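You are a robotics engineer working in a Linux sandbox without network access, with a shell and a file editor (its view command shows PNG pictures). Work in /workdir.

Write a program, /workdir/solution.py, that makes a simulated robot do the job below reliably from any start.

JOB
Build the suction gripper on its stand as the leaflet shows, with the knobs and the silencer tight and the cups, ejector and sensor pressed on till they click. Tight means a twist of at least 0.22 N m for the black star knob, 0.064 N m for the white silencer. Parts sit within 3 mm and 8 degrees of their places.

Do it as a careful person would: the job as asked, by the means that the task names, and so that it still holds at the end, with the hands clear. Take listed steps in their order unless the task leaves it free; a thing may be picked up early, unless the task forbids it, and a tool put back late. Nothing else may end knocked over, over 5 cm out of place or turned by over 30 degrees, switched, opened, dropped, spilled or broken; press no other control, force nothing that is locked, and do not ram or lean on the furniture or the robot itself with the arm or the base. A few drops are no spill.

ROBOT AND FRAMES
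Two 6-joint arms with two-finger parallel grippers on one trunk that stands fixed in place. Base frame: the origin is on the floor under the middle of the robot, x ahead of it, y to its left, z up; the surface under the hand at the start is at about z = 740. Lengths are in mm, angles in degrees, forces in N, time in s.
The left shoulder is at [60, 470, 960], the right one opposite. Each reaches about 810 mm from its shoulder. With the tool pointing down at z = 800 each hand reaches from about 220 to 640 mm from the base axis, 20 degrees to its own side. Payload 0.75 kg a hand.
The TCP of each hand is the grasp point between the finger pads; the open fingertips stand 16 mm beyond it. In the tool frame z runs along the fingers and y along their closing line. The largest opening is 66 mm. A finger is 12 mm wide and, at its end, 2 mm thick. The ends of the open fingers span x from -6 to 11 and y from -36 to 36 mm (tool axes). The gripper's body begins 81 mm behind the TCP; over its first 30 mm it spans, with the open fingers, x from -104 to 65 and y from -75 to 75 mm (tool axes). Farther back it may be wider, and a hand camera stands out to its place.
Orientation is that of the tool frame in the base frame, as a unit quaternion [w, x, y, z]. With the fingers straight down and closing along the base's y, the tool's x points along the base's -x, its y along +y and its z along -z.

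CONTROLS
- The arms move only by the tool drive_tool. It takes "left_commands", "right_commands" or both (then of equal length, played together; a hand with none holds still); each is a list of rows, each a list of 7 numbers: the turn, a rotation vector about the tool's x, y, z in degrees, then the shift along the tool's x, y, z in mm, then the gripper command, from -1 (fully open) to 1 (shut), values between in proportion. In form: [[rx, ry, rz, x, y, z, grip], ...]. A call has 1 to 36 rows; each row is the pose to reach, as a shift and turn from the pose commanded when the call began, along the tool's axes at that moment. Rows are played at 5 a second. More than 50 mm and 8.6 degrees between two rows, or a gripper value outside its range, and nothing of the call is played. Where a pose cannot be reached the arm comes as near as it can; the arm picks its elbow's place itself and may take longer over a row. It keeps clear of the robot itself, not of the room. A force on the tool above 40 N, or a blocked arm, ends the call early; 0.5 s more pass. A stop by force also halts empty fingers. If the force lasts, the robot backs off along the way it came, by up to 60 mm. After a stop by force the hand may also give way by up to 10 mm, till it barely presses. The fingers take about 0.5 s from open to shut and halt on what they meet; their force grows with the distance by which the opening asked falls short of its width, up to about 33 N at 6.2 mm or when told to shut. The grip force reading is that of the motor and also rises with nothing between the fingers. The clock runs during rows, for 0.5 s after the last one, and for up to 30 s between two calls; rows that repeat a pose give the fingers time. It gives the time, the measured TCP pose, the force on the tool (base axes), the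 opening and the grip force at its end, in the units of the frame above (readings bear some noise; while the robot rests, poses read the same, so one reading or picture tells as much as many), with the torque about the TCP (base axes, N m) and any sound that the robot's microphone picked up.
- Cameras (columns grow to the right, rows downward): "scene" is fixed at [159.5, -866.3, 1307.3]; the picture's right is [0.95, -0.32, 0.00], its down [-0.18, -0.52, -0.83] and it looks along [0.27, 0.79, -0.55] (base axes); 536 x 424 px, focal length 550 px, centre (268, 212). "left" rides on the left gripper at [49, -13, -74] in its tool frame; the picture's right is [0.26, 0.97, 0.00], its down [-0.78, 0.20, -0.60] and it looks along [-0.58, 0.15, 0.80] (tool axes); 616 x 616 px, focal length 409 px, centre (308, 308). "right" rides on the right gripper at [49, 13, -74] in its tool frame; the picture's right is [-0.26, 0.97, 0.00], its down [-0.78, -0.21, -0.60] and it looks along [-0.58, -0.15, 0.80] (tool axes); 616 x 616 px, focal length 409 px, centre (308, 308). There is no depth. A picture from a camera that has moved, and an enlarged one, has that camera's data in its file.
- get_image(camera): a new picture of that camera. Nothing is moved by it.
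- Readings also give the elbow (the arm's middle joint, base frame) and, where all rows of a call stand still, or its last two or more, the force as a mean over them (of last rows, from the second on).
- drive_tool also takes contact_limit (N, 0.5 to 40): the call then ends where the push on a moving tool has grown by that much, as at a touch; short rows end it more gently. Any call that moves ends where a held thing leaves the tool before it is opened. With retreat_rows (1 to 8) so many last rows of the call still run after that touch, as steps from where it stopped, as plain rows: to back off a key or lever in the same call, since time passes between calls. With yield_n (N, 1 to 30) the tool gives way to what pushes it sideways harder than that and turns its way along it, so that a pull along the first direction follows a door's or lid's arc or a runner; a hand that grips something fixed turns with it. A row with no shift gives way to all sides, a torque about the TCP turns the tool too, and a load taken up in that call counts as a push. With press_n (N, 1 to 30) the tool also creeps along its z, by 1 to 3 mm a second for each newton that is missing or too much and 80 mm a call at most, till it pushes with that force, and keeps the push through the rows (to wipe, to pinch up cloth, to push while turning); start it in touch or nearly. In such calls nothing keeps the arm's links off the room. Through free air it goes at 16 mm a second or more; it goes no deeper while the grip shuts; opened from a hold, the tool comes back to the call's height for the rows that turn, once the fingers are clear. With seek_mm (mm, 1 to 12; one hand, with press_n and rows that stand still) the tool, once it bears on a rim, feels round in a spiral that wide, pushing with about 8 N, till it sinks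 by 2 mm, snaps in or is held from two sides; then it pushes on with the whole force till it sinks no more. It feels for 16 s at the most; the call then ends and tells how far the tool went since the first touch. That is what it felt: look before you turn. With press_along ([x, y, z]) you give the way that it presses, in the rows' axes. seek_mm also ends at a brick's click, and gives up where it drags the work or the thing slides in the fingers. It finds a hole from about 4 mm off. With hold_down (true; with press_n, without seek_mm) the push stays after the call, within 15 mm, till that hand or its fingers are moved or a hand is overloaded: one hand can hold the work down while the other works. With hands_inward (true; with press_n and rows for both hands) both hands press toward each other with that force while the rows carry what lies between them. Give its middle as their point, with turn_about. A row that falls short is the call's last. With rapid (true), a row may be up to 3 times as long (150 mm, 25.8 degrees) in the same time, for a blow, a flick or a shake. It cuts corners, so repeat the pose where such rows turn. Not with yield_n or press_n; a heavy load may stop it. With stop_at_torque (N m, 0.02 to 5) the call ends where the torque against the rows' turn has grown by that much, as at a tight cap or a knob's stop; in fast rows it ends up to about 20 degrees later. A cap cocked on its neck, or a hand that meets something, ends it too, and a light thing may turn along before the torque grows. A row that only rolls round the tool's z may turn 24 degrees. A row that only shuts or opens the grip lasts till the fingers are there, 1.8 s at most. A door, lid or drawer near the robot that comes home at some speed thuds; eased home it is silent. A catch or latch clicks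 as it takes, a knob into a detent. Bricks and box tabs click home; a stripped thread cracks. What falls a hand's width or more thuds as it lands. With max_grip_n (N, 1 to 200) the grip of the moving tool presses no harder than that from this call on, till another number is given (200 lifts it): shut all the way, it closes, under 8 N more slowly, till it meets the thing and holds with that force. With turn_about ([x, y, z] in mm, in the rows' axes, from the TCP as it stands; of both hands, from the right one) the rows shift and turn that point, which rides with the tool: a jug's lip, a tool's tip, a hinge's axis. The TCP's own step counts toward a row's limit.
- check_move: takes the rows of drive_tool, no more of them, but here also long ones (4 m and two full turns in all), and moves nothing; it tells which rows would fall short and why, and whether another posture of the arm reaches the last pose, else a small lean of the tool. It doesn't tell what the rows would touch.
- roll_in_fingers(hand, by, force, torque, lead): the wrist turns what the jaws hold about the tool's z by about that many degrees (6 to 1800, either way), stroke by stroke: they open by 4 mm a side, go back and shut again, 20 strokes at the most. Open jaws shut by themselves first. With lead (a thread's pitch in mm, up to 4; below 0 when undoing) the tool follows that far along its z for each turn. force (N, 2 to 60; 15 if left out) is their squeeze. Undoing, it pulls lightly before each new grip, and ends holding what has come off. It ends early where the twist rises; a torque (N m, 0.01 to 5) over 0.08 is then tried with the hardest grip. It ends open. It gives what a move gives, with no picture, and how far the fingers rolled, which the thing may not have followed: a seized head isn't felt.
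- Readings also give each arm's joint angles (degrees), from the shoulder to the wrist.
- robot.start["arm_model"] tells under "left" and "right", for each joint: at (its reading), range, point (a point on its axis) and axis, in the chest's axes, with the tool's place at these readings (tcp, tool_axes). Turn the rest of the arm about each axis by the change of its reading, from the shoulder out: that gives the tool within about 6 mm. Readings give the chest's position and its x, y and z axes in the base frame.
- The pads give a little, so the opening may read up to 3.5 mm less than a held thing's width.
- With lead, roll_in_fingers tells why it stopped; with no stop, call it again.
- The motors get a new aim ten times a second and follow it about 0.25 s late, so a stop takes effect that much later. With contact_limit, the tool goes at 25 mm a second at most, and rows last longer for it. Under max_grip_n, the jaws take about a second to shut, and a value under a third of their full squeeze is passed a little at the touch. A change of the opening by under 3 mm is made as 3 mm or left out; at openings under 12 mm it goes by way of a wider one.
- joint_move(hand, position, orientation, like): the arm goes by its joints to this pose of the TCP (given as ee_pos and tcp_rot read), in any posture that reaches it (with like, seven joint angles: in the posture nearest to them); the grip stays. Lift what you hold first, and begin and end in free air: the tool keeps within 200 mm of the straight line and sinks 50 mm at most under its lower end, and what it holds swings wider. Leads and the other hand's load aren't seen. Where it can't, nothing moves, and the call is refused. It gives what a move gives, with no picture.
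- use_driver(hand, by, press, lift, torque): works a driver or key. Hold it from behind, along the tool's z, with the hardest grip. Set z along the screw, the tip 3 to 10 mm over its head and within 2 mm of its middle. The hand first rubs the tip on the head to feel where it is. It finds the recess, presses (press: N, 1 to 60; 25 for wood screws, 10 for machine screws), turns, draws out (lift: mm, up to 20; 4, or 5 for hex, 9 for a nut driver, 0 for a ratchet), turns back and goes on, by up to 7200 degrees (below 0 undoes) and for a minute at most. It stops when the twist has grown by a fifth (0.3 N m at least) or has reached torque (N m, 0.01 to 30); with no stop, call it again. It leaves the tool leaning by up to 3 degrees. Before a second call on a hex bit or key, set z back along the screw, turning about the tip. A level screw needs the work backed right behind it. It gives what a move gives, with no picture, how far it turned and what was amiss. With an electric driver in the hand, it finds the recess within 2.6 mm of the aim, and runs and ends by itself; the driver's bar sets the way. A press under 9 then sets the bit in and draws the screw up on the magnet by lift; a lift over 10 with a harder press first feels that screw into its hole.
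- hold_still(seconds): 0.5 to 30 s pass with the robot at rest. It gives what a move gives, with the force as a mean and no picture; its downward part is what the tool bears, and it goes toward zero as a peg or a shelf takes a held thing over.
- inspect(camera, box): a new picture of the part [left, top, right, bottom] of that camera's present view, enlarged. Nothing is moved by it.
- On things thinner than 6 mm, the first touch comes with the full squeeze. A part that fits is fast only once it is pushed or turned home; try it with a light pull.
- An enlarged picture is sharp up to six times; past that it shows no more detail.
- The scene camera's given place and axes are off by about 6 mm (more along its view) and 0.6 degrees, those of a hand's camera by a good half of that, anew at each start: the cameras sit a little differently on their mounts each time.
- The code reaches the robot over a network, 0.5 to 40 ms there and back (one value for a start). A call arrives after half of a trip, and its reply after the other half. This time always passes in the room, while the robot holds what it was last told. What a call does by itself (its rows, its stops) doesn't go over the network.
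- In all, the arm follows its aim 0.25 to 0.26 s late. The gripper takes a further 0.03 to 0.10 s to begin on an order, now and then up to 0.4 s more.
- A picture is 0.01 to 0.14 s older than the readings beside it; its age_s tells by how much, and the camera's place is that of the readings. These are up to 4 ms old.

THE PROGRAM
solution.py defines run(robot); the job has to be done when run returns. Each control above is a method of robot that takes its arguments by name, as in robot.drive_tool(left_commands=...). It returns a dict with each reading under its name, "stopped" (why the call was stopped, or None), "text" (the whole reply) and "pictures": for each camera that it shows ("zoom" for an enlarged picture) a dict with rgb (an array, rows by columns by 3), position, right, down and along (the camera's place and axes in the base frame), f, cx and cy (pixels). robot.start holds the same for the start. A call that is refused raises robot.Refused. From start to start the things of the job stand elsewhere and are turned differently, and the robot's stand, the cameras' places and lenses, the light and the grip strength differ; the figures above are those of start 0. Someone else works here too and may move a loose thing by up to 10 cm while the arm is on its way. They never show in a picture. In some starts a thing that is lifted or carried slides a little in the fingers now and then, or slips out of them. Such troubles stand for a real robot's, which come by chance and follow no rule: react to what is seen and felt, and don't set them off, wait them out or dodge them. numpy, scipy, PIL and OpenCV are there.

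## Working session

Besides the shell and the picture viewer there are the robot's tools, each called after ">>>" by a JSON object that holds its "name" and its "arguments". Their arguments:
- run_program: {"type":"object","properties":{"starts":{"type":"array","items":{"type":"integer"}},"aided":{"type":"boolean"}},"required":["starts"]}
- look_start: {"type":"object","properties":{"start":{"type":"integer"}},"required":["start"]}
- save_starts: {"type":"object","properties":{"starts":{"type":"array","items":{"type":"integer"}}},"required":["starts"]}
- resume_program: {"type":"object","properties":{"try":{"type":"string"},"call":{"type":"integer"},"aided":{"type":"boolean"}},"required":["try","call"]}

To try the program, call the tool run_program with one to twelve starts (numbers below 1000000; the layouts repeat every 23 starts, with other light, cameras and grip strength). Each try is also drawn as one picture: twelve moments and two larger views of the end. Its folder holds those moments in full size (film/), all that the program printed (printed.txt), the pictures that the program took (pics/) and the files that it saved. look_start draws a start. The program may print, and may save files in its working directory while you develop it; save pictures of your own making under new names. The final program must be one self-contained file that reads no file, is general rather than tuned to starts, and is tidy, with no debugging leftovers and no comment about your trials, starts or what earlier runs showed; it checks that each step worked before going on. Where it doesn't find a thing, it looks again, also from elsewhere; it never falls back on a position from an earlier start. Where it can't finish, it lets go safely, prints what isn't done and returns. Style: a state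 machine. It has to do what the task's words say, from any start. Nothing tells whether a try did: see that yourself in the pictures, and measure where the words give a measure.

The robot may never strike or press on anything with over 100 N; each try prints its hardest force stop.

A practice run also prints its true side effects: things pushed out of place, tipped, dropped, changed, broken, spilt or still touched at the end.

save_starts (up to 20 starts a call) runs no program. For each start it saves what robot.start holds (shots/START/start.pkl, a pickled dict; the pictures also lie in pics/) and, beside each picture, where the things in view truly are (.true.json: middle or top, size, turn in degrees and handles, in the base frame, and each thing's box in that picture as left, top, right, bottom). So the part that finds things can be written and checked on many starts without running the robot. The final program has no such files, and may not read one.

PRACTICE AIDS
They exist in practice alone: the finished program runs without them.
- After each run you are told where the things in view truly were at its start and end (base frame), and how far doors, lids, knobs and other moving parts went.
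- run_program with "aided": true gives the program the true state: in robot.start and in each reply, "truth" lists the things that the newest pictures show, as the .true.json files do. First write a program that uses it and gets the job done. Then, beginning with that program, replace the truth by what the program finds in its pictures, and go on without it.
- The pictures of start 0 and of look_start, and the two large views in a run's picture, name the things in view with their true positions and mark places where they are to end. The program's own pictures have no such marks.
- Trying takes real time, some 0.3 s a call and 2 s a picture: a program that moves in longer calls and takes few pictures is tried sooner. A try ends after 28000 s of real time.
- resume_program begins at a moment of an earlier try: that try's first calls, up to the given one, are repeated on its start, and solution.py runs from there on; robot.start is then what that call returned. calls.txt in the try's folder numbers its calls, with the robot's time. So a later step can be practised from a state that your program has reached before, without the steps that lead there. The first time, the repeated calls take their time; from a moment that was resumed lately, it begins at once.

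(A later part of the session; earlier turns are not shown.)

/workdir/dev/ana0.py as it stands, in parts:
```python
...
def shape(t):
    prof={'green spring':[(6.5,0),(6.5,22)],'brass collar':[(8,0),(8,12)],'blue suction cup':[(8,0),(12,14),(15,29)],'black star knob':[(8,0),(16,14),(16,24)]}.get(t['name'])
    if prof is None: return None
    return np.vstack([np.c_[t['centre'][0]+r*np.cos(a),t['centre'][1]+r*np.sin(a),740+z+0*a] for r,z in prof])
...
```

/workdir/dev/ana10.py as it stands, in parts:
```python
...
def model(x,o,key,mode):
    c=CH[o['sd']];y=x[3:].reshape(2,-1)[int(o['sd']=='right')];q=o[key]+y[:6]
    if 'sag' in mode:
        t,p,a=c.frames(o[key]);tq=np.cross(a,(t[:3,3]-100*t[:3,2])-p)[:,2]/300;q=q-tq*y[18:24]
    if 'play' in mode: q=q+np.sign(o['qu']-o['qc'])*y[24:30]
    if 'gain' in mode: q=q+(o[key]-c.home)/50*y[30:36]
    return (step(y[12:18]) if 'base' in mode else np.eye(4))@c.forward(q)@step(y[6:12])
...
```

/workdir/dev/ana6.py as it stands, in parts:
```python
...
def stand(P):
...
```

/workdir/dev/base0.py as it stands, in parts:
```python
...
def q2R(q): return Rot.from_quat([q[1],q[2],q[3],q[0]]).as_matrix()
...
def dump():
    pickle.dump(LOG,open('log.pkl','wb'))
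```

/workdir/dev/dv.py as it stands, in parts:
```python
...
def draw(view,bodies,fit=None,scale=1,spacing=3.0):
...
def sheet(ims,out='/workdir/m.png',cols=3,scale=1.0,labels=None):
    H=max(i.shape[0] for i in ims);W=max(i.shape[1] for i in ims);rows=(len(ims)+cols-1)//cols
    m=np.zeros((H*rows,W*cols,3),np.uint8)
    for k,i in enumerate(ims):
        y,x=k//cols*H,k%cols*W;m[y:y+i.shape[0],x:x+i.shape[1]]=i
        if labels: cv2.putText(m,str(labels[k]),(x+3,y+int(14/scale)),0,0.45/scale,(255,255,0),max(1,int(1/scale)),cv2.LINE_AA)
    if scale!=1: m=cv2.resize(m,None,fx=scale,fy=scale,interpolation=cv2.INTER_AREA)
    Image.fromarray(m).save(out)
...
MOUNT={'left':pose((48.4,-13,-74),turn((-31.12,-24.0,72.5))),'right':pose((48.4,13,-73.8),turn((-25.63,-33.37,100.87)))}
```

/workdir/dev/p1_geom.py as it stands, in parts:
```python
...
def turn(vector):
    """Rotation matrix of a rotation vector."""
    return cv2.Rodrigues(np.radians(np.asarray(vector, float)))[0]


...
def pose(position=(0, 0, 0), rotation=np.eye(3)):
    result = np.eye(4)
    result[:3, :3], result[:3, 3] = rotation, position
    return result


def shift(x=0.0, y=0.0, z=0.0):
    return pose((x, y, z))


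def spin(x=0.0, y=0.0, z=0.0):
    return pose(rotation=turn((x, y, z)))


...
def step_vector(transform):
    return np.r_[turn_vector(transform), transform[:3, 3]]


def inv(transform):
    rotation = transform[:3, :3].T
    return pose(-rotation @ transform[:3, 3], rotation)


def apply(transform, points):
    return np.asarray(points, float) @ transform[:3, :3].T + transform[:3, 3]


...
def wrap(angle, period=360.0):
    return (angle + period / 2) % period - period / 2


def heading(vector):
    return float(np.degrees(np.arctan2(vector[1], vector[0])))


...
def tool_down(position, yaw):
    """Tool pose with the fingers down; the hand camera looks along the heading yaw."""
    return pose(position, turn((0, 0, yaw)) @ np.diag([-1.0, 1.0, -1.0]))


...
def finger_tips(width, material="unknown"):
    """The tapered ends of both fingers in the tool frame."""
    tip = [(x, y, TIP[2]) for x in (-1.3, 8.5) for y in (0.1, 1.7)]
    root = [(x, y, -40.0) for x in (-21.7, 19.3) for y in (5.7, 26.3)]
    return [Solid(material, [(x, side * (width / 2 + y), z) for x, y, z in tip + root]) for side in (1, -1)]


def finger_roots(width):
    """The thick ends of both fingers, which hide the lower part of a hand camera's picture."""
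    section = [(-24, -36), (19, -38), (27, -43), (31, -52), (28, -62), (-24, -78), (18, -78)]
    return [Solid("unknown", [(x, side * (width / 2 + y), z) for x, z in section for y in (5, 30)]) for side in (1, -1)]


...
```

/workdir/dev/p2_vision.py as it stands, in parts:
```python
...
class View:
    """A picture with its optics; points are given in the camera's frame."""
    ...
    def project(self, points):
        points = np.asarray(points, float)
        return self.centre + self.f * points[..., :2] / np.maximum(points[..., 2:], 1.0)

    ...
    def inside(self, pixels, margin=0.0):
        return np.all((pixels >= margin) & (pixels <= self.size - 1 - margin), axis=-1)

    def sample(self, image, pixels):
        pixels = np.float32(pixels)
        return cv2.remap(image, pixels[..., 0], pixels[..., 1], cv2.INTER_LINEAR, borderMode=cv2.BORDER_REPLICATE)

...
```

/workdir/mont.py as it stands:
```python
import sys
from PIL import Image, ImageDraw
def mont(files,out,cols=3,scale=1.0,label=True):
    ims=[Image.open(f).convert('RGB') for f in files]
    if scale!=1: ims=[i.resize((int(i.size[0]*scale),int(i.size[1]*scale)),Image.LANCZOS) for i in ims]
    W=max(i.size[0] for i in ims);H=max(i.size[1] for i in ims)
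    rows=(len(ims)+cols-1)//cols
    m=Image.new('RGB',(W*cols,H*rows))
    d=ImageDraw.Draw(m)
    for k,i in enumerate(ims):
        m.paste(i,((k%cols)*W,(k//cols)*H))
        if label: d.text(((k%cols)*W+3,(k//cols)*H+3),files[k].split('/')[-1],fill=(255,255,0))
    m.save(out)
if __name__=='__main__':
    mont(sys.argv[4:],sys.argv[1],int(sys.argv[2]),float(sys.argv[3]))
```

View /workdir/start0/pics/000_scene.png

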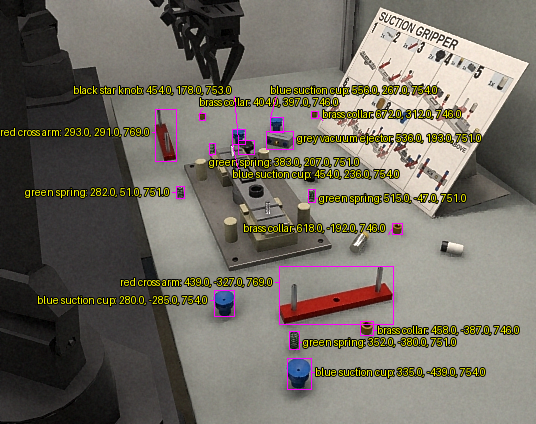

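```bash
cd /workdir
python3 - <<'E'
import pickle,json,glob,numpy as np,collections
d=pickle.load(open('shots/0/start.pkl','rb'))
print(d.keys())
for s in ('left','right'):
    for k,v in d['arm_model'][s].items(): print(s,k,v)
D=collections.defaultdict(list)
for st in range(20):
    seen={}
    for f in glob.glob(f'shots/{st}/pics/*.true.json')+glob.glob(f'shots/{st}/*.true.json'):
        t=json.load(open(f))
        if st==0 and not seen: print(str(t)[:900])
        for o in (t if isinstance(t,list) else t.get('things',t.get('truth'))):
            p=o.get('middle',o.get('top'))
            seen[(o['name'],tuple(p))]=o
    for (n,p),o in seen.items():
        D[n].append((min(np.hypot(p[0]-60,p[1]-y) for y in (470,-470)),st,p[0],p[1]))
    dd=pickle.load(open(f'shots/{st}/start.pkl','rb'))
    print(st,dd['chest position'],np.round(dd['arm_model']['left']['point'][1],1),np.round(dd['arm_model']['right']['point'][1],1),np.round(dd['left_ee_pos']),np.round(dd['right_ee_pos']),len(seen))
for n,v in D.items():
    v=sorted(v);print(n,len(v),[int(a[0]) for a in v[-12:]], 'x',min(a[2] for a in v),max(a[2] for a in v))
E
```

```text
dict_keys(['stopped', 'text', 'clock', 'left_ee_pos', 'left_tcp_rot', 'left_wrist_force', 'left_moment', 'left_grip_width', 'left_finger_force', 'left_joint angles', 'left_elbow', 'right_ee_pos', 'right_tcp_rot', 'right_wrist_force', 'right_moment', 'right_grip_width', 'right_finger_force', 'right_joint angles', 'right_elbow', 'chest position', 'chest axes', 'pictures', 'arm_model'])
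left at [52.19, 18.38, 0.01, 75.45, 0.0, 87.48, 51.91]
left range [[-175.0, 175.0], [-104.0, 70.0], [0.0, 0.0], [2.0, 178.0], [-175.0, 175.0], [-105.0, 126.0], [-175.0, 175.0]]
left point [[60.0, 470.0, -48.0], [60.0, 470.0, 0.0], [60.0, 470.0, 0.0], [152.6, 350.6, 265.9], [275.0, 193.0, 252.5], [336.1, 114.1, 245.8], [334.7, 116.0, 141.1]]
left axis [[0.0, 0.0, -1.0], [0.79, 0.613, 0.0], [0.0, 0.0, 0.0], [0.79, 0.613, 0.0], [-0.6117, 0.7883, 0.0669], [0.79, 0.613, 0.0], [0.014, -0.0181, 0.9997]]
left slides [False, False, False, False, False, False, False]
left tcp [333.4, 117.7, 46.2]
left tool_axes [[-0.9999, 0.0041, 0.0133], [0.0043, 0.9998, 0.018], [-0.0132, 0.0181, -0.9997]]
right at [51.2, 13.17, 0.0, 76.06, 0.13, 92.0, 50.86]
right range [[-175.0, 175.0], [-104.0, 70.0], [0.0, 0.0], [2.0, 178.0], [-175.0, 175.0], [-105.0, 126.0], [-175.0, 175.0]]
right point [[60.0, -470.0, -48.0], [60.0, -470.0, 0.0], [60.0, -470.0, 0.0], [139.2, -371.5, 278.5], [264.5, -215.7, 281.2], [327.1, -137.8, 282.6], [325.6, -139.4, 177.9]]
right axis [[0.0, 0.0, 1.0], [-0.7793, 0.6267, 0.0], [0.0, 0.0, 0.0], [-0.7793, 0.6267, 0.0], [0.6266, 0.7792, 0.0135], [-0.7793, 0.6266, 0.0023], [-0.0152, -0.0152, -0.9998]]
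right slides [False, False, False, False, False, False, False]
right tcp [324.2, -140.8, 82.9]
right tool_axes [[-0.9999, -0.005, 0.0145], [-0.0052, 0.9999, -0.0151], [-0.0144, -0.0152, -0.9998]]
{'time_s': 0.0, 'things': [{'name': 'green spring', 'centre': [282.0, 51.0, 751.0], 'size': [13.0, 13.0, 22.0], 'yaw': 8.0, 'tilt': 0, 'foot_top_z': [740.0, 762.0], 'box': [176, 186, 184, 198]}, {'name': 'red cross arm', 'centre': [293.0, 291.0, 769.0], 'size': [26.0, 170.0, 58.0], 'yaw': 178.0, 'tilt': 0, 'foot_top_z': [740.0, 798.0], 'box': [155, 109, 176, 161]}, {'name': 'red cross arm', 'centre': [439.0, -327.0, 769.0], 'size': [26.0, 170.0, 58.0], 'yaw': 88.0, 'tilt': 0, 'foot_top_z': [740.0, 798.0], 'box': [279, 266, 393, 324]}, {'name': 'green spring', 'centre': [383.0, 207.0, 751.0], 'size': [13.0, 13.0, 22.0], 'yaw': 109.0, 'tilt': 0, 'foot_top_z': [740.0, 762.0], 'box': [209, 143, 215, 154]}, {'name': 'green spring', 'centre': [352.0, -380.0, 751.0], 'size': [13.0, 13.0, 22.0], 'yaw': -180.0, 'tilt': 0, 'foot_top_z': [740.0, 762.0], 'box': [289, 331, 299, 349]}, {'name': 'brassTraceback (most recent call last):
  File "<stdin>", line 14, in <module>
TypeError: 'NoneType' object is not iterable
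```

```bash
cd /workdir; python3 - <<'E'
import pickle,json,glob,numpy as np,collections
D=collections.defaultdict(list)
for st in range(20):
    seen={}
    for f in glob.glob(f'shots/{st}/pics/*.true.json')+glob.glob(f'shots/{st}/*.true.json'):
        t=json.load(open(f))
        for o in t['things']:
            p=o['centre']
            seen[(o['name'],tuple(p))]=o
    for (n,p),o in seen.items():
        D[n].append((min(np.hypot(p[0]-60,p[1]-y) for y in (470,-470)),st,p[0],p[1]))
    dd=pickle.load(open(f'shots/{st}/start.pkl','rb'))
    print(st,dd['chest position'],np.round(dd['arm_model']['left']['point'][1],1),np.round(dd['arm_model']['right']['point'][1],1),np.round(dd['left_ee_pos']),np.round(dd['right_ee_pos']),len(seen))
for n,v in D.items():
    v=sorted(v);print(n,len(v),[int(a[0]) for a in v[-12:]], 'x',min(a[2] for a in v),max(a[2] for a in v))
E
python3 mont.py m.png 5 0.5 $(for i in $(seq 0 19); do echo shots/$i/pics/000_left.png; done)
```

```text
0 [0.2, 0.2, 959.9] [ 60. 470.   0.] [  60. -470.    0.] [ 333.  118. 1006.] [ 324. -141. 1043.] 16
1 [-0.1, -0.0, 959.9] [ 60. 470.   0.] [  60. -470.    0.] [ 318.  155. 1024.] [ 326. -134. 1006.] 16
2 [-0.2, 0.1, 960.1] [ 60. 470.   0.] [  60. -470.    0.] [ 334.  115. 1027.] [ 325. -139. 1059.] 16
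3 [0.1, -0.1, 960.2] [ 60. 470.   0.] [  60. -470.    0.] [ 374.  184. 1004.] [ 307. -174. 1086.] 16
4 [0.1, 0.0, 959.9] [ 60. 470.   0.] [  60. -470.    0.] [ 332.  122. 1051.] [ 363. -206. 1036.] 16
5 [0.1, 0.1, 959.9] [ 60. 470.   0.] [  60. -470.    0.] [ 311.  170. 1103.] [ 285.  -38. 1056.] 16
6 [-0.0, 0.2, 960.0] [ 60. 470.   0.] [  60. -470.    0.] [ 336.  109. 1046.] [ 440. -276. 1005.] 16
7 [-0.1, 0.1, 960.0] [ 60. 470.   0.] [  60. -470.    0.] [ 325.  141. 1026.] [ 335. -108. 1003.] 16
8 [0.1, 0.1, 960.0] [ 60. 470.   0.] [  60. -470.    0.] [ 264.  120. 1083.] [ 340.  -92. 1021.] 16
9 [0.1, -0.1, 960.2] [ 60. 470.   0.] [  60. -470.    0.] [338. 103. 981.] [ 416. -273. 1032.] 16
10 [-0.0, 0.1, 960.0] [ 60. 470.   0.] [  60. -470.    0.] [ 336.  250. 1080.] [ 287.  -18. 1059.] 16
11 [0.1, 0.1, 959.9] [ 60. 470.   0.] [  60. -470.    0.] [ 349.  230. 1042.] [ 324. -139. 1044.] 16
12 [0.1, -0.0, 960.0] [ 60. 470.   0.] [  60. -470.    0.] [337. 107. 981.] [ 307. -176. 1061.] 16
13 [0.0, -0.0, 959.9] [ 60. 470.   0.] [  60. -470.    0.] [ 326.  138. 1025.] [ 330. -125. 1014.] 16
14 [-0.1, 0.0, 959.9] [ 60. 470.   0.] [  60. -470.    0.] [ 368.  199. 1018.] [ 370. -194. 1034.] 16
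15 [0.1, 0.1, 960.1] [ 60. 470.   0.] [  60. -470.    0.] [ 258.  133. 1106.] [ 313. -165. 1085.] 16
16 [0.0, 0.0, 960.0] [ 60. 470.   0.] [  60. -470.    0.] [335. 111. 981.] [ 295. -747. 1058.] 16
17 [0.1, -0.2, 960.0] [ 60. 470.   0.] [  60. -470.    0.] [347.  66. 980.] [ 347. -287. 1029.] 16
18 [0.0, -0.1, 959.9] [ 60. 470.   0.] [  60. -470.    0.] [ 314.  164. 1105.] [ 328. -130. 1028.] 16
19 [-0.2, -0.2, 960.1] [ 60. 470.   0.] [  60. -470.    0.] [ 301.  187. 1079.] [347. -60. 980.] 16
green spring 77 [636, 636, 638, 639, 639, 642, 642, 644, 653, 656, 663, 692] x 234.0 663.0
red cross arm 40 [438, 443, 454, 458, 479, 546, 550, 557, 598, 626, 644, 663] x 256.0 716.0
brass collar 77 [618, 623, 632, 634, 637, 637, 641, 644, 645, 680, 692, 694] x 203.0 678.0
blue suction cup 76 [540, 552, 555, 556, 558, 574, 583, 622, 641, 664, 678, 688] x 230.0 726.0
black star knob 26 [595, 600, 605, 606, 625, 628, 633, 636, 636, 640, 643, 654] x 276.0 618.0
grey vacuum ejector 20 [413, 449, 455, 463, 482, 483, 512, 542, 546, 549, 550, 608] x 253.0 635.0
white silencer 4 [312, 426, 486, 672] x 355.0 630.0
```

View /workdir/m.png

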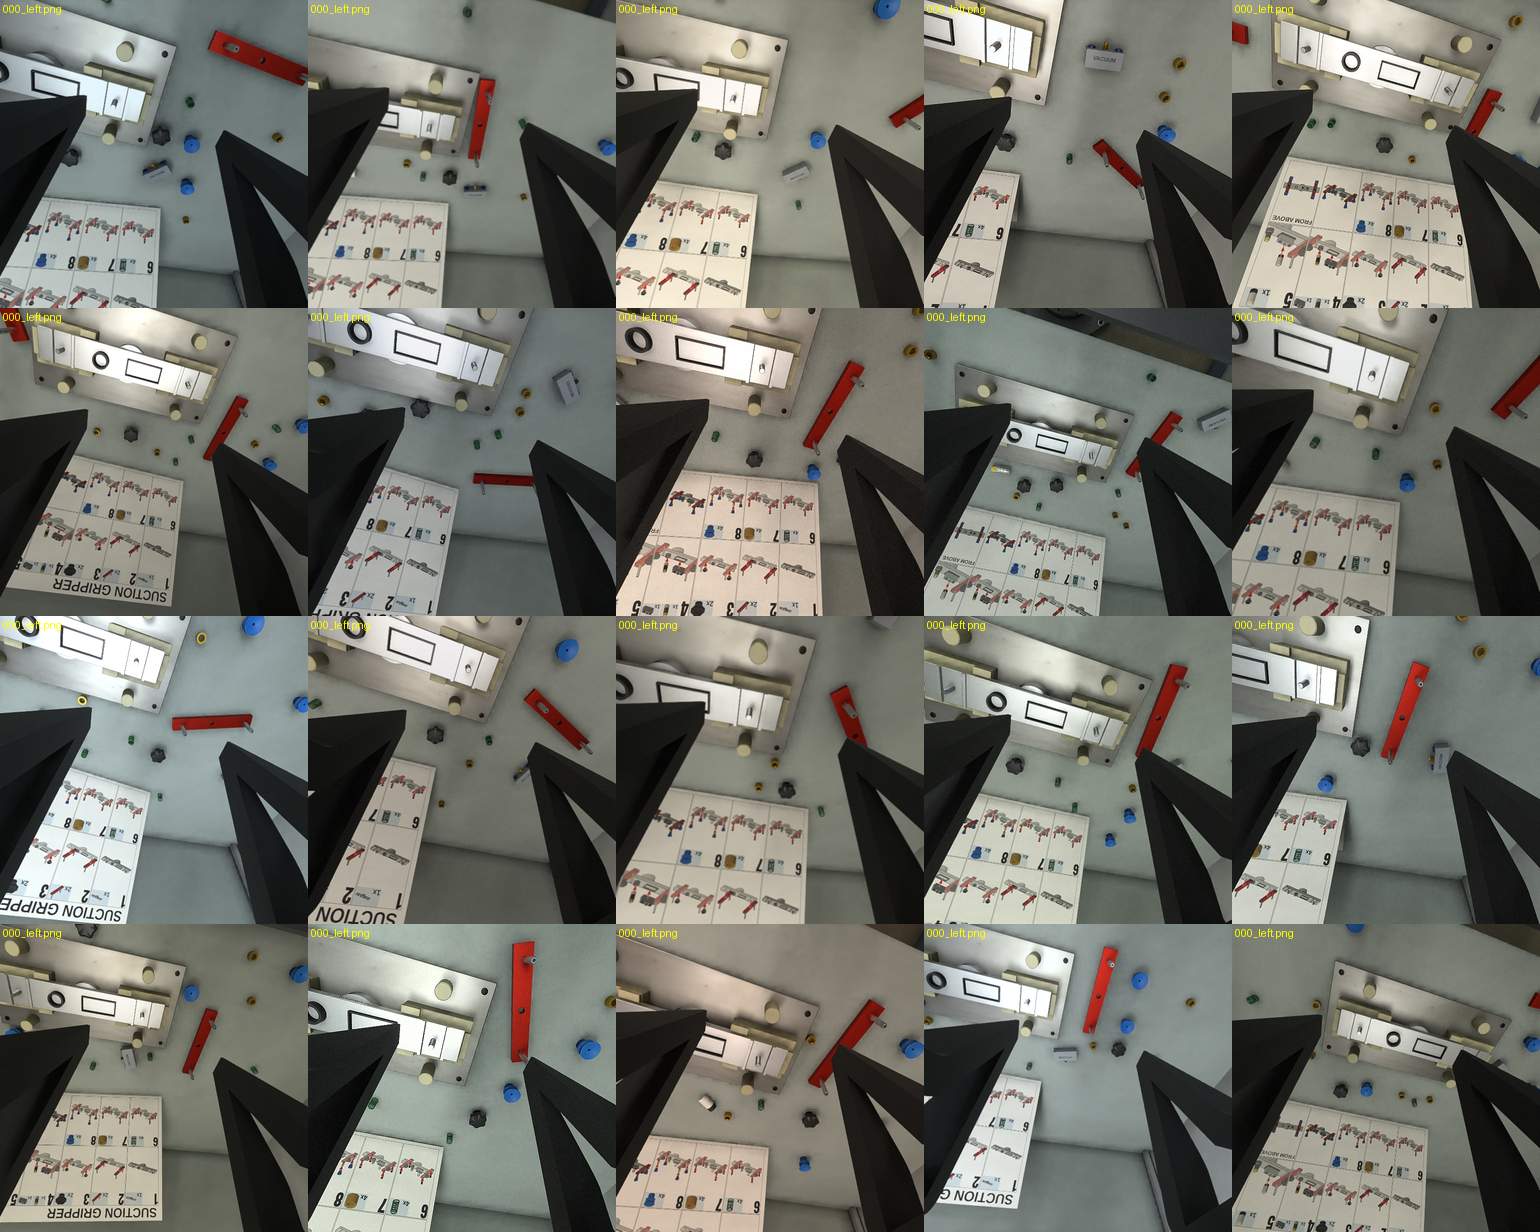

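```bash
cd /workdir/dev; cp p3_kin.py old_kin.py; cat > p3_kin.py <<'E'


# ---------------------------------------------------------------- arm kinematics

JOINTS = [0, 1, 3, 4, 5, 6]  # the moving ones among the seven that are read


def turns(axis, angles):
    """Rotation matrices about one coordinate axis (0, 1 or 2) for an array of angles."""
    angles = np.radians(angles)
    i, j = (axis + 1) % 3, (axis + 2) % 3
    result = np.zeros(np.shape(angles) + (3, 3))
    result[..., axis, axis] = 1
    result[..., i, i] = result[..., j, j] = np.cos(angles)
    result[..., j, i], result[..., i, j] = np.sin(angles), -np.sin(angles)
    return result


def nearest_rotation(axes):
    left, _, right = np.linalg.svd(np.array(axes, float).T)
    return left @ right


class Chain:
    """Closed-form kinematics of one arm: waist, shoulder, elbow and a spherical wrist. Works on arrays of poses."""

    def __init__(self, model, chest):
        home, self.limits, axes, points = (np.array(model[key], float)[JOINTS] for key in ("at", "range", "axis", "point"))
        self.shoulder = points[1] + chest
        tool = pose(np.array(model["tcp"]) + chest, nearest_rotation(model["tool_axes"]))
        upper, fore = points[2] - points[1], points[4] - points[2]
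        self.upper, self.fore = norm(upper), norm(fore)
        self.wrist = apply(inv(tool), points[4] + chest)
        waist = heading(points[4] - points[1])
        plane = turns(2, waist)
        self.signs = np.sign((axes * [EZ, plane[:, 1], plane[:, 1], fore, plane[:, 1], tool[:3, 2]]).sum(1))
        first, second = (-heading((link @ plane)[::2]) for link in (upper, fore))
        self.zero = np.r_[waist, first, second - first, self.signs[3:] * home[3:]] - self.signs * home
        self.flange = np.eye(3)
        self.flange = self.forward(home)[:3, :3].T @ tool[:3, :3]

    def links(self, joints):
        """Places of the elbow and the wrist, and the forearm's axes."""
        angles = self.zero + self.signs * joints
        plane = turns(2, angles[..., 0])
        forearm = plane @ turns(1, angles[..., 1] + angles[..., 2])
        elbow = self.shoulder + self.upper * (plane @ turns(1, angles[..., 1]))[..., 0]
        return elbow, elbow + self.fore * forearm[..., 0], forearm

    def forward(self, joints):
        angles = self.zero + self.signs * joints
        _, wrist, forearm = self.links(joints)
        rotation = forearm @ turns(0, angles[..., 3]) @ turns(1, angles[..., 4]) @ turns(0, angles[..., 5]) @ self.flange
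        result = np.zeros(wrist.shape[:-1] + (4, 4))
        result[..., :3, :3], result[..., :3, 3], result[..., 3, 3] = rotation, wrist - rotation @ self.wrist, 1
        return result

    def inverse(self, tools):
        """Joint angles with the elbow up and the wrist bent forward; NaN where a pose is out of reach."""
        reach = tools[..., :3, 3] + tools[..., :3, :3] @ self.wrist - self.shoulder
        distance = norm(reach, axis=-1)
        waist = np.degrees(np.arctan2(reach[..., 1], reach[..., 0]))
        slope = -np.degrees(np.arcsin(reach[..., 2] / distance))
        cosines = [(a ** 2 + distance ** 2 - b ** 2) / (2 * a * distance)
                   for a, b in ((self.upper, self.fore), (self.fore, self.upper))]
        first, second = np.degrees(np.arccos(np.where(np.abs(cosines) <= 1, cosines, np.nan)))
        forearm = turns(2, waist) @ turns(1, slope + second)
        hand = np.swapaxes(forearm, -1, -2) @ tools[..., :3, :3] @ self.flange.T
        wrist = np.degrees([np.arctan2(hand[..., 1, 0], -hand[..., 2, 0]), np.arccos(np.clip(hand[..., 0, 0], -1, 1)),
                            np.arctan2(hand[..., 0, 1], hand[..., 0, 2])])
        return wrap((np.stack([waist, slope - first, first + second, *wrist], axis=-1) - self.zero) * self.signs)
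E
cat > t1.py <<'E'
from dv import *
from base0 import q2R
d=pickle.load(open('shots/0/start.pkl','rb'))
L=pickle.load(open('runs/004_start0/log.pkl','rb'))
CH={sd:Chain(d['arm_model'][sd],np.array([0,0,960])) for sd in ('left','right')}
for c in CH.values(): print(c.signs,c.zero,c.upper,c.fore,c.wrist,c.flange.round(4))
for e in L[::3]:
    sd=e['side'];q=np.array(e['r'][sd+'_joint angles'])[JOINTS];T=CH[sd].forward(q)
    R=pose(e['r'][sd+'_ee_pos'],q2R(e['r'][sd+'_tcp_rot']))
    print(sd,q,step_vector(inv(T)@R),CH[sd].inverse(T)-q,CH[sd].links(q)[0]-e['r'][sd+'_elbow'])
for st in range(20):
    t=json.load(open(f'shots/{st}/pics/000_scene.true.json')) if os.path.exists(f'shots/{st}/pics/000_scene.true.json') else None
    print(st,sorted({o['foot_top_z'][0] for o in t['things']}),end='; ')
E
python3 t1.py
```

```text
[-1.  1.  1. -1.  1. -1.] [ -0.01 -78.77 -11.22   0.     0.     0.  ] 305.83317347861396 300.01418299807096 [  -0.06    0.01 -199.65] [[ 0.  0.  1.]
 [-0.  1. -0.]
 [-1. -0.  0.]]
[1. 1. 1. 1. 1. 1.] [ -0.   -78.76 -11.25   0.     0.     0.  ] 305.83842139273474 299.8981660497443 [  -0.02   -0.03 -199.74] [[ 0.  0.  1.]
 [ 0.  1. -0.]
 [-1.  0.  0.]]
left [ 60.   43.   34.9  -0.2 102.4  59.8] [-0.1  -0.05 -0.    0.17 -0.06  0.26] [ 0.  0. -0.  0.  0.  0.] [ 0.04  0.09 -0.22]
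left [48.5 30.5 82.5  0.2 67.1  8.5] [-0.03 -0.02 -0.   -0.06 -0.15  0.12] [ 0.  0.  0. -0. -0.  0.] [-0.03  0.63  0.05]
left [51.7 38.4 68.5  0.1 72.9 91.5] [ 0.02  0.03 -0.01  0.31  0.29  0.18] [-0.  0.  0. -0. -0.  0.] [0.29 0.13 0.2 ]
left [ 52.9  61.3  24.8   4.7 114.1  15. ] [ 0.08 -0.04 -0.03 -0.07  0.13 -0.26] [-0.  0. -0. -0.  0.  0.] [ 0.04  0.31 -0.28]
left [ 22.1   1.9 122.3   1.   55.9   2.2] [-0.   -0.   -0.07 -0.29  0.12 -0.07] [-0.  0.  0.  0. -0. -0.] [ 0.36 -0.24 -0.16]
right [57.1 29.3 70.4 -0.1 81.1 17.1] [ 0.05 -0.06  0.09 -0.1  -0.62  0.24] [-0. -0.  0.  0.  0. -0.] [0.28 0.01 0.42]
right [ 41.7  26.   89.4   0.2  65.5 -48.6] [-0.03  0.07  0.    0.28  0.22  0.59] [-0.  0.  0.  0.  0.  0.] [0.39 0.02 0.38]
right [58.9 43.9 56.6  0.1 79.6 39.4] [-0.1  -0.11 -0.02  0.01  0.26 -0.22] [ 0. -0.  0.  0. -0. -0.] [-0.37 -0.12 -0.09]
right [ 64.5  16.2 105.6 -16.6  43.7  45.2] [-0.01 -0.01  0.1   0.05  0.07 -0.22] [ 0.  0. -0.  0.  0.  0.] [ 0.78  0.11 -0.67]
right [56.7  7.3 94.4  0.  78.  66.7] [ 0.05  0.07 -0.07  0.02 -0.16  0.38] [ 0.  0. -0.  0.  0.  0.] [ 0.39  0.48 -0.13]
0 [740.0]; 1 [740.0]; 2 [740.0]; 3 [740.0]; 4 [740.0]; 5 [740.0]; 6 [740.0]; 7 [740.0]; 8 [740.0]; 9 [740.0]; 10 [740.0]; 11 [740.0]; 12 [740.0]; 13 [740.0]; 14 [740.0]; 15 [740.0]; 16 [740.0]; 17 [740.0]; 18 [740.0]; 19 [740.0]; 
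```

```bash
cd /workdir/dev; cat > t2.py <<'E'
from dv import *
import time
def top_view(view,camera,image,height,xs,ys):
    grid=np.stack(np.broadcast_arrays(xs[None,:],ys[:,None],height),axis=-1)
    pixels=view.project(apply(inv(camera),grid))
    return view.sample(image,pixels),view.inside(pixels)
def stand_guesses(view,camera):
    xs,ys=np.arange(150,700,1.5),np.arange(-350,350,1.5)
    light,_=top_view(view,camera,view.light,TABLE+BEAM+4,xs,ys)
    around=cv2.morphologyEx(light,cv2.MORPH_CLOSE,np.ones((11,11)))
    lines=cv2.GaussianBlur((around-light)/(around+30),(0,0),1.5)
    found=[]
    for yaw in range(0,360,5):
        mark=np.zeros((101,101),np.float32)
        corners=[(x,FRAME_Y+y,0) for x,y in((13,30),(-13,30),(-13,-30),(13,-30))]
        *frame,ring=np.int32(np.round(apply(spin(z=yaw),corners+[(0,RING_Y,0)])[:,:2]/1.5+50))
        cv2.polylines(mark,[np.array(frame)],True,1.0,2);cv2.circle(mark,tuple(ring),8,1.0,3)
        mark=cv2.GaussianBlur(mark,(0,0),1.5)
        _,score,_,(i,j)=cv2.minMaxLoc(cv2.matchTemplate(lines,mark,cv2.TM_CCOEFF_NORMED))
        found.append((score,yaw,xs[i+50],ys[j+50]))
    return sorted(found,reverse=True)[:3]
ims=[];lab=[]
for st in range(20):
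    d=pickle.load(open(f'shots/{st}/start.pkl','rb'))
    for sd in ('left','right'):
        v=View(d['pictures'][sd]);t=time.time()
        g=stand_guesses(v,v.read)[0]
        G=inv(v.read)@pose((g[2],g[3],TABLE),turn((0,0,g[1])))
        f=Fit(v,STAND,G,[5,5,5,5,5,20],[(finger_tips(68)+finger_roots(66),inv(MOUNT[sd]))],reaches=(12,9,6,4,3,2),axes=shift(z=BEAM))
        S=v.read@f.place
        print(st,sd,np.round(g,2),f.count,round(f.support,2),step_vector(S),round(time.time()-t,2))
        if sd=='left': ims.append(draw(v,[(STAND,f.place)],f));lab.append(st)
sheet(ims,cols=5,scale=.5,labels=lab)
E
python3 t2.py
```

```text
0 left [   1.   355.   270.  -270.5] 0 0.0 [  -0.     0.    -5.   270.  -270.5  740. ] 0.14
0 right [  0.78 330.   243.   253.  ] 0 0.0 [ -0.   0. -30. 243. 253. 740.] 0.13
1 left [   0.77   15.    235.5  -173.  ] 0 0.0 [  -0.     0.    15.   235.5 -173.   740. ] 0.13
1 right [   0.57   45.    384.   -200.  ] 61 0.12 [  -0.15   -2.66   43.08  387.91 -198.52  737.69] 0.23
2 left [   1.   355.   238.5 -254. ] 0 0.0 [   0.     0.    -5.   238.5 -254.   740. ] 0.13
2 right [  0.79   0.   382.5   -8.  ] 429 0.99 [  2.48   3.15  -1.4  378.57  -7.53 744.91] 0.21
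3 left [   0.82  190.    307.5  -176.  ] 0 0.0 [  -0.    -0.  -170.   307.5 -176.   740. ] 0.13
3 right [  0.97 140.   229.5  214.  ] 0 0.0 [ -0.    0.  140.  229.5 214.  740. ] 0.13
4 left [   0.82  210.    232.5  -269.  ] 0 0.0 [  -0.    -0.  -150.   232.5 -269.   740. ] 0.13
4 right [  1. 355. 261.  70.] 0 0.0 [ -0.   0.  -5. 261.  70. 740.] 0.14
5 left [   1.    90.   255.  -225.5] 0 0.0 [   0.    -0.    90.   255.  -225.5  740. ] 0.14
5 right [  0.7   0.  333.  127. ] 355 0.99 [  0.36   2.77   1.19 330.59 126.4  740.32] 0.21
6 left [  0.82   0.   342.    22.  ] 457 0.96 [ -2.11   1.65  -0.92 339.77  23.25 747.83] 0.23
6 right [  1.  355.  289.5  13. ] 0 0.0 [  0.   -0.   -5.  289.5  13.  740. ] 0.13
7 left [   1.   355.   244.5 -176. ] 4 0.29 [  -0.24    0.38   -3.37  243.55 -175.94  737.59] 0.15
7 right [  1. 355. 228. 169.] 0 0.0 [ -0.   0.  -5. 228. 169. 740.] 0.14
8 left [  0.72   0.   442.5   86.5 ] 331 0.95 [  2.94  -5.52  -1.2  439.7   90.44 753.63] 0.22
8 right [  1.  355.  243.  179.5] 0 0.0 [ -0.   -0.   -5.  243.  179.5 740. ] 0.14
9 left [  0.71   0.   348.   -14.  ] 430 0.97 [  1.96  -1.4   -2.15 349.04 -13.2  738.91] 0.23
9 right [  0.64 295.   523.5  -72.5 ] 32 0.16 [  1.73  -1.68 -65.82 525.38 -73.25 743.21] 0.2
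10 left [   1.   355.   265.5 -261.5] 0 0.0 [   0.    -0.    -5.   265.5 -261.5  740. ] 0.15
10 right [  0.75   0.   357.   121.  ] 411 1.0 [ -0.03   1.74  -3.15 355.37 120.02 742.34] 0.25
11 left [  0.71 355.   343.5  134.5 ] 450 0.99 [  0.     0.15  -3.58 343.   133.59 739.23] 0.25
11 right [  0.8  50.  241.5 196. ] 7 0.26 [ -0.21  -0.24  51.25 242.28 195.56 738.49] 0.19
12 left [   1.   355.   268.5 -264.5] 0 0.0 [   0.    -0.    -5.   268.5 -264.5  740. ] 0.15
12 right [  0.98   0.   256.5  272.5 ] 0 0.0 [  0.    0.    0.  256.5 272.5 740. ] 0.15
13 left [   0.83  325.    235.5  -146.  ] 8 0.13 [   0.98    0.06  -34.59  236.1  -145.57  744.5 ] 0.17
13 right [  0.95 335.   252.   194.5 ] 0 0.0 [ -0.   -0.  -25.  252.  194.5 740. ] 0.14
14 left [   1.   355.   310.5 -275. ] 0 0.0 [   0.    -0.    -5.   310.5 -275.   740. ] 0.14
14 right [  1.  355.  250.5  74.5] 0 0.0 [  0.    0.   -5.  250.5  74.5 740. ] 0.14
15 left [  0.72   5.   352.5   28.  ] 428 0.98 [ -1.23   0.98   3.36 350.24  27.34 743.57] 0.24
15 right [  0.77 355.   348.    32.5 ] 281 0.98 [ -0.31   0.96  -1.36 344.51  27.95 747.39] 0.21
16 left [   0.97   30.    274.5  -275.  ] 0 0.0 [  -0.    -0.    30.   274.5 -275.   740. ] 0.15
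16 right [   0.41  165.    570.   -264.5 ] 0 0.0 [   0.    -0.   165.   570.  -264.5  740. ] 0.14
17 left [   1.   350.   228.  -252.5] 0 0.0 [  -0.     0.   -10.   228.  -252.5  740. ] 0.14
17 right [  0.7 355.  288.  170.5] 0 0.0 [ -0.    0.   -5.  288.  170.5 740. ] 0.14
18 left [   1.  305.  261. -251.] 2 0.0 [   0.   -0.  -55.  261. -251.  740.] 0.15
18 right [  0.76   0.   400.5  -27.5 ] 448 0.99 [  0.3    0.68   0.   400.85 -26.88 738.26] 0.23
19 left [   0.89  155.    247.5  -230.  ] 0 0.0 [   0.    -0.   155.   247.5 -230.   740. ] 0.15
19 right [   0.6   65.   259.5 -161. ] 42 0.13 [   1.52    2.07   64.22  257.28 -162.2   735.75] 0.21
```

```bash
cd /workdir/dev; python3 - <<'E'
s=open('t2.py').read()
s=s.replace("    found=[]\n","    found=[]\n    level=np.sqrt(np.maximum(cv2.blur(lines**2,(101,101))-cv2.blur(lines,(101,101))**2,0)+0.02**2)[50:-50,50:-50]\n")
s=s.replace("cv2.matchTemplate(lines,mark,cv2.TM_CCOEFF_NORMED)","cv2.matchTemplate(lines,mark,cv2.TM_CCOEFF)/(level*mark.std()*mark.size)")
s=s.replace("for sd in ('left','right'):","for sd in ('left','right','scene'):").replace("inv(MOUNT[sd]))]","inv(MOUNT.get(sd,shift(z=900))))]")
s=s.replace("        print(st,sd","        if f.support>.6: print(st,sd")
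open('t2.py','w').write(s)
E
python3 t2.py
```

```text
0 left [  0.53   0.   408.   -29.  ] 328 0.98 [  0.1   -2.85  -1.63 408.47 -26.17 745.42] 0.19
0 right [  0.67   0.   396.   -29.  ] 449 0.99 [ -0.72   1.62  -1.65 394.75 -28.64 738.59] 0.21
0 scene [  0.73   0.   412.5  -20.  ] 176 0.94 [  0.1   -0.73  -0.14 412.69 -21.3  741.39] 0.2
1 scene [  0.66   0.   466.5   56.5 ] 138 0.95 [  1.01  -0.37   0.04 466.35  54.47 741.5 ] 0.19
2 left [  0.55   5.   420.   -30.5 ] 316 0.92 [ -0.67  -2.68   3.1  418.67 -26.94 750.08] 0.21
2 right [  0.78   0.   382.5   -8.  ] 429 0.99 [  2.48   3.15  -1.4  378.57  -7.53 744.91] 0.21
2 scene [  0.76   0.   408.   -11.  ] 171 0.92 [ -0.01   0.03  -0.26 408.19 -10.24 739.6 ] 0.19
3 right [  0.76   5.   390.    -3.5 ] 346 0.99 [  1.14  -0.34   3.1  391.19  -2.14 739.35] 0.19
3 scene [  0.73   0.   405.   -26.  ] 134 0.9 [ -0.01  -0.26   0.22 405.14 -27.38 741.09] 0.19
4 left [  0.77   0.   364.5  128.5 ] 522 0.95 [  0.98  -3.09  -1.33 365.62 129.32 745.98] 0.22
4 scene [  0.57   0.   351.   139.  ] 210 0.91 [  0.43  -0.12  -0.   350.55 139.34 745.09] 0.2
5 left [  0.68   0.   346.5  139.  ] 480 0.97 [  0.67   1.51   0.05 345.25 140.36 741.76] 0.22
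5 right [  0.69   0.   333.   127.  ] 355 0.99 [  0.36   2.77   1.19 330.59 126.4  740.32] 0.2
6 left [  0.81   0.   342.    22.  ] 457 0.96 [ -2.11   1.65  -0.92 339.77  23.25 747.83] 0.21
6 scene [  0.78   0.   354.    25.  ] 214 0.94 [  0.07   0.2    0.46 355.14  24.47 739.03] 0.19
7 left [  0.7   5.  343.5  23.5] 442 0.97 [ -1.53   2.16   2.53 339.44  25.85 748.35] 0.2
7 right [  0.63 355.   336.    38.5 ] 334 0.99 [  3.03   5.92  -3.05 328.94  37.37 750.18] 0.19
8 left [  0.71   0.   442.5   86.5 ] 331 0.95 [  2.94  -5.52  -1.2  439.7   90.44 753.63] 0.21
8 right [  0.73 355.   414.    73.  ] 315 0.97 [ -0.62   0.06  -2.77 413.2   70.64 740.31] 0.21
9 left [  0.7   0.  348.  -14. ] 430 0.97 [  1.96  -1.4   -2.15 349.04 -13.2  738.91] 0.2
10 left [  0.66   0.   337.5  115.  ] 395 0.98 [ -2.16   0.64  -2.59 336.52 117.41 748.41] 0.21
10 right [  0.74   0.   357.   121.  ] 411 1.0 [ -0.03   1.74  -3.15 355.37 120.02 742.34] 0.2
11 left [  0.7 355.  343.5 134.5] 450 0.99 [  0.     0.15  -3.58 343.   133.59 739.23] 0.21
11 scene [  0.76   0.   346.5  137.5 ] 158 0.91 [ -0.04   0.34   0.19 347.16 137.91 737.84] 0.17
12 right [  0.74 355.   415.5  -26.  ] 314 0.96 [  0.8   -0.38  -3.72 415.15 -26.3  742.13] 0.19
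13 left [  0.64   0.   402.    85.  ] 468 0.97 [  1.27   0.15  -2.23 402.05  86.63 740.93] 0.22
13 scene [  0.62  10.   387.    94.  ] 138 0.78 [  1.18   0.43   1.03 393.15  92.6  743.07] 0.22
14 scene [  0.61   0.   396.   -24.5 ] 147 0.95 [  0.1    0.12   0.25 396.24 -24.23 741.2 ] 0.21
15 left [  0.71   5.   352.5   28.  ] 428 0.98 [ -1.23   0.98   3.36 350.24  27.34 743.57] 0.21
15 right [  0.76 355.   348.    32.5 ] 281 0.98 [ -0.31   0.96  -1.36 344.51  27.95 747.39] 0.22
15 scene [  0.61   0.   349.5   19.  ] 144 0.98 [ -0.49  -0.17  -0.32 350.75  20.28 740.23] 0.18
16 left [  0.54   0.   418.5  -15.5 ] 326 0.96 [  2.64  -4.46  -0.04 423.24 -13.2  739.43] 0.22
16 scene [  0.65   0.   412.5  -15.5 ] 112 0.92 [  0.57  -0.2   -0.61 412.23 -16.87 741.33] 0.2
17 right [  0.57 355.   462.   -45.5 ] 135 0.94 [ -2.44  -1.15  -1.56 469.14 -40.51 722.81] 0.19
18 left [  0.74   0.   391.5  -12.5 ] 341 0.97 [ -0.35   2.12   0.99 392.29 -14.18 735.15] 0.2
18 right [  0.75   0.   400.5  -27.5 ] 448 0.99 [  0.3    0.68   0.   400.85 -26.88 738.26] 0.23
19 scene [  0.7   0.  421.5 272.5] 152 0.93 [ -0.82  -0.44   0.23 419.98 275.79 744.08] 0.18
```

```bash
cd /workdir/dev; cat > t3.py <<'E'
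exec(open('t2.py').read().split('ims=[]')[0])
ims=[];lab=[];out={}
for st in range(20):
    d=pickle.load(open(f'shots/{st}/start.pkl','rb'))
    acc=np.zeros((300,550,3));cnt=np.zeros((300,550,1))
    for sd in ('left','right','scene'):
        v=View(d['pictures'][sd])
        g=stand_guesses(v,v.read)[0]
        G=inv(v.read)@pose((g[2],g[3],TABLE),turn((0,0,g[1])))
        f=Fit(v,STAND,G,[5,5,5,5,5,20],[(finger_tips(68)+finger_roots(66),inv(MOUNT.get(sd,shift(z=900))))],reaches=(12,9,6,4,3,2),axes=shift(z=BEAM))
        if f.support<.6: continue
        out[st,sd]=f.place
        ys=np.arange(275,-275,-1)*3.;xs=np.arange(175,-125,-1)*3.
        grid=np.stack(np.broadcast_arrays(xs[:,None],ys[None,:],0),axis=-1)
        pc=apply(f.place,grid);px=v.project(pc);im=v.sample(v.rgb,px);ok=v.inside(px)&(pc[...,2]>20)
        if sd!='scene': ok&=im.max(-1)>45
        w=ok[...,None]*(.02 if sd=='scene' else 1);acc+=im*w;cnt+=w
    im=np.uint8(acc/np.maximum(cnt,1e-6)).copy()
    for x in (-200,0,200,400): cv2.line(im,(0,175-x//3),(550,175-x//3),(255,0,255),1)
    for y in (-600,-400,-200,0,200,400,600): cv2.line(im,(275-y//3,0),(275-y//3,300),(0,255,255),1)
    ims.append(im);lab.append(st)
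pickle.dump(out,open('standfits.pkl','wb'))
sheet(ims[:15],cols=3,scale=1,labels=lab)
E
python3 t3.py
```

```text
(no output)
```

View /workdir/m.png

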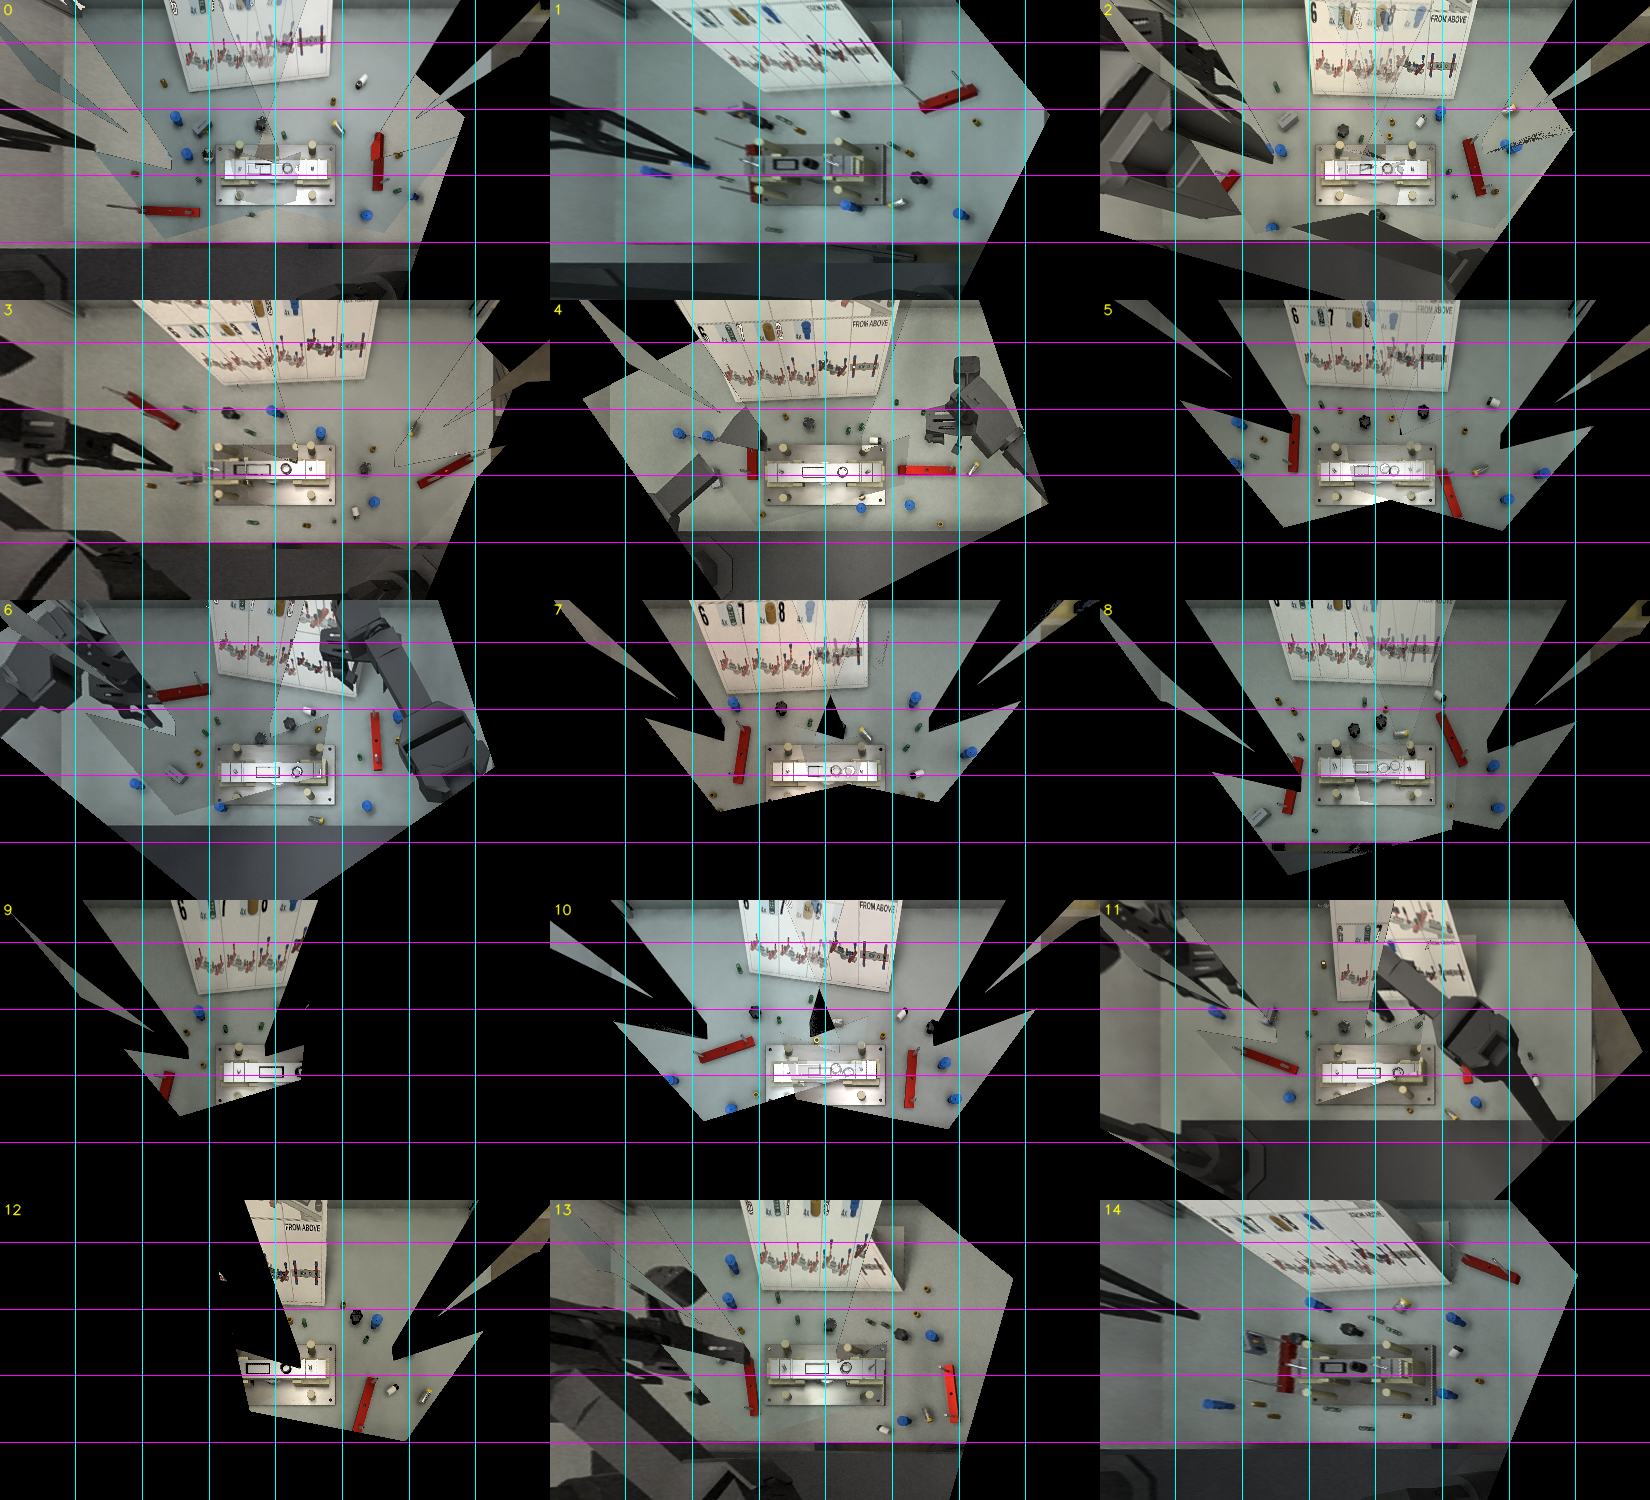

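```bash
cd /workdir/dev
cat > e5.py <<'E'
import pickle
def run(robot):
    LOG=[]
    sd='left' if 1 else 'right'
    for sd in ('left','right'):
        ch=Chain(robot.start['arm_model'][sd],np.array([0,0,960]));s=1 if sd=='left' else -1
        r=robot.start
        cmd=[np.array(r[sd+'_joint angles'])[JOINTS]]
        def go(q,tag,hold=0):
            n=max(1,int(np.ceil(abs(q-cmd[0]).max()/3.5)))
            T0=inv(ch.forward(cmd[0]))
            rows=[[*map(float,step_vector(T0@ch.forward(cmd[0]+(q-cmd[0])*i/n))),-1] for i in range(1,n+1)]
            r=robot.drive_tool(**{sd+'_commands':rows+[rows[-1]]*hold});cmd[0]=q.copy()
            LOG.append((sd,tag,q.copy(),{k:v for k,v in r.items() if k!='pictures'}))
        for P in ((560,s*190,850),(330,s*330,900)):
            q=ch.inverse(tool_down(P,-s*30))
            go(q-3,'pre');go(q,'up')
            for i in range(3): go(q,'hold')
            go(q,'hold10',10)
            for i in range(3): q=q+.15;go(q,'+')
            for i in range(9): q=q-.25;go(q,'-')
            go(q,'hold10',10)
            q=q-3;go(q,'down');go(q,'hold');go(q,'hold10',10)
            for i in range(4): q=q+.5;go(q,'+')
        if sd=='left':
            p=robot.get_image(camera=sd)['pictures'][sd];print({k:v for k,v in p.items() if k!='rgb'})
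        go(ch.inverse(tool_down((330,s*400,1000),0)),'park')
    print(LOG[-1][3]['text'])
    pickle.dump(LOG,open('log.pkl','wb'))
E
cat p1_geom.py p3_kin.py e5.py > ../solution.py
```

```text
(no output)
```

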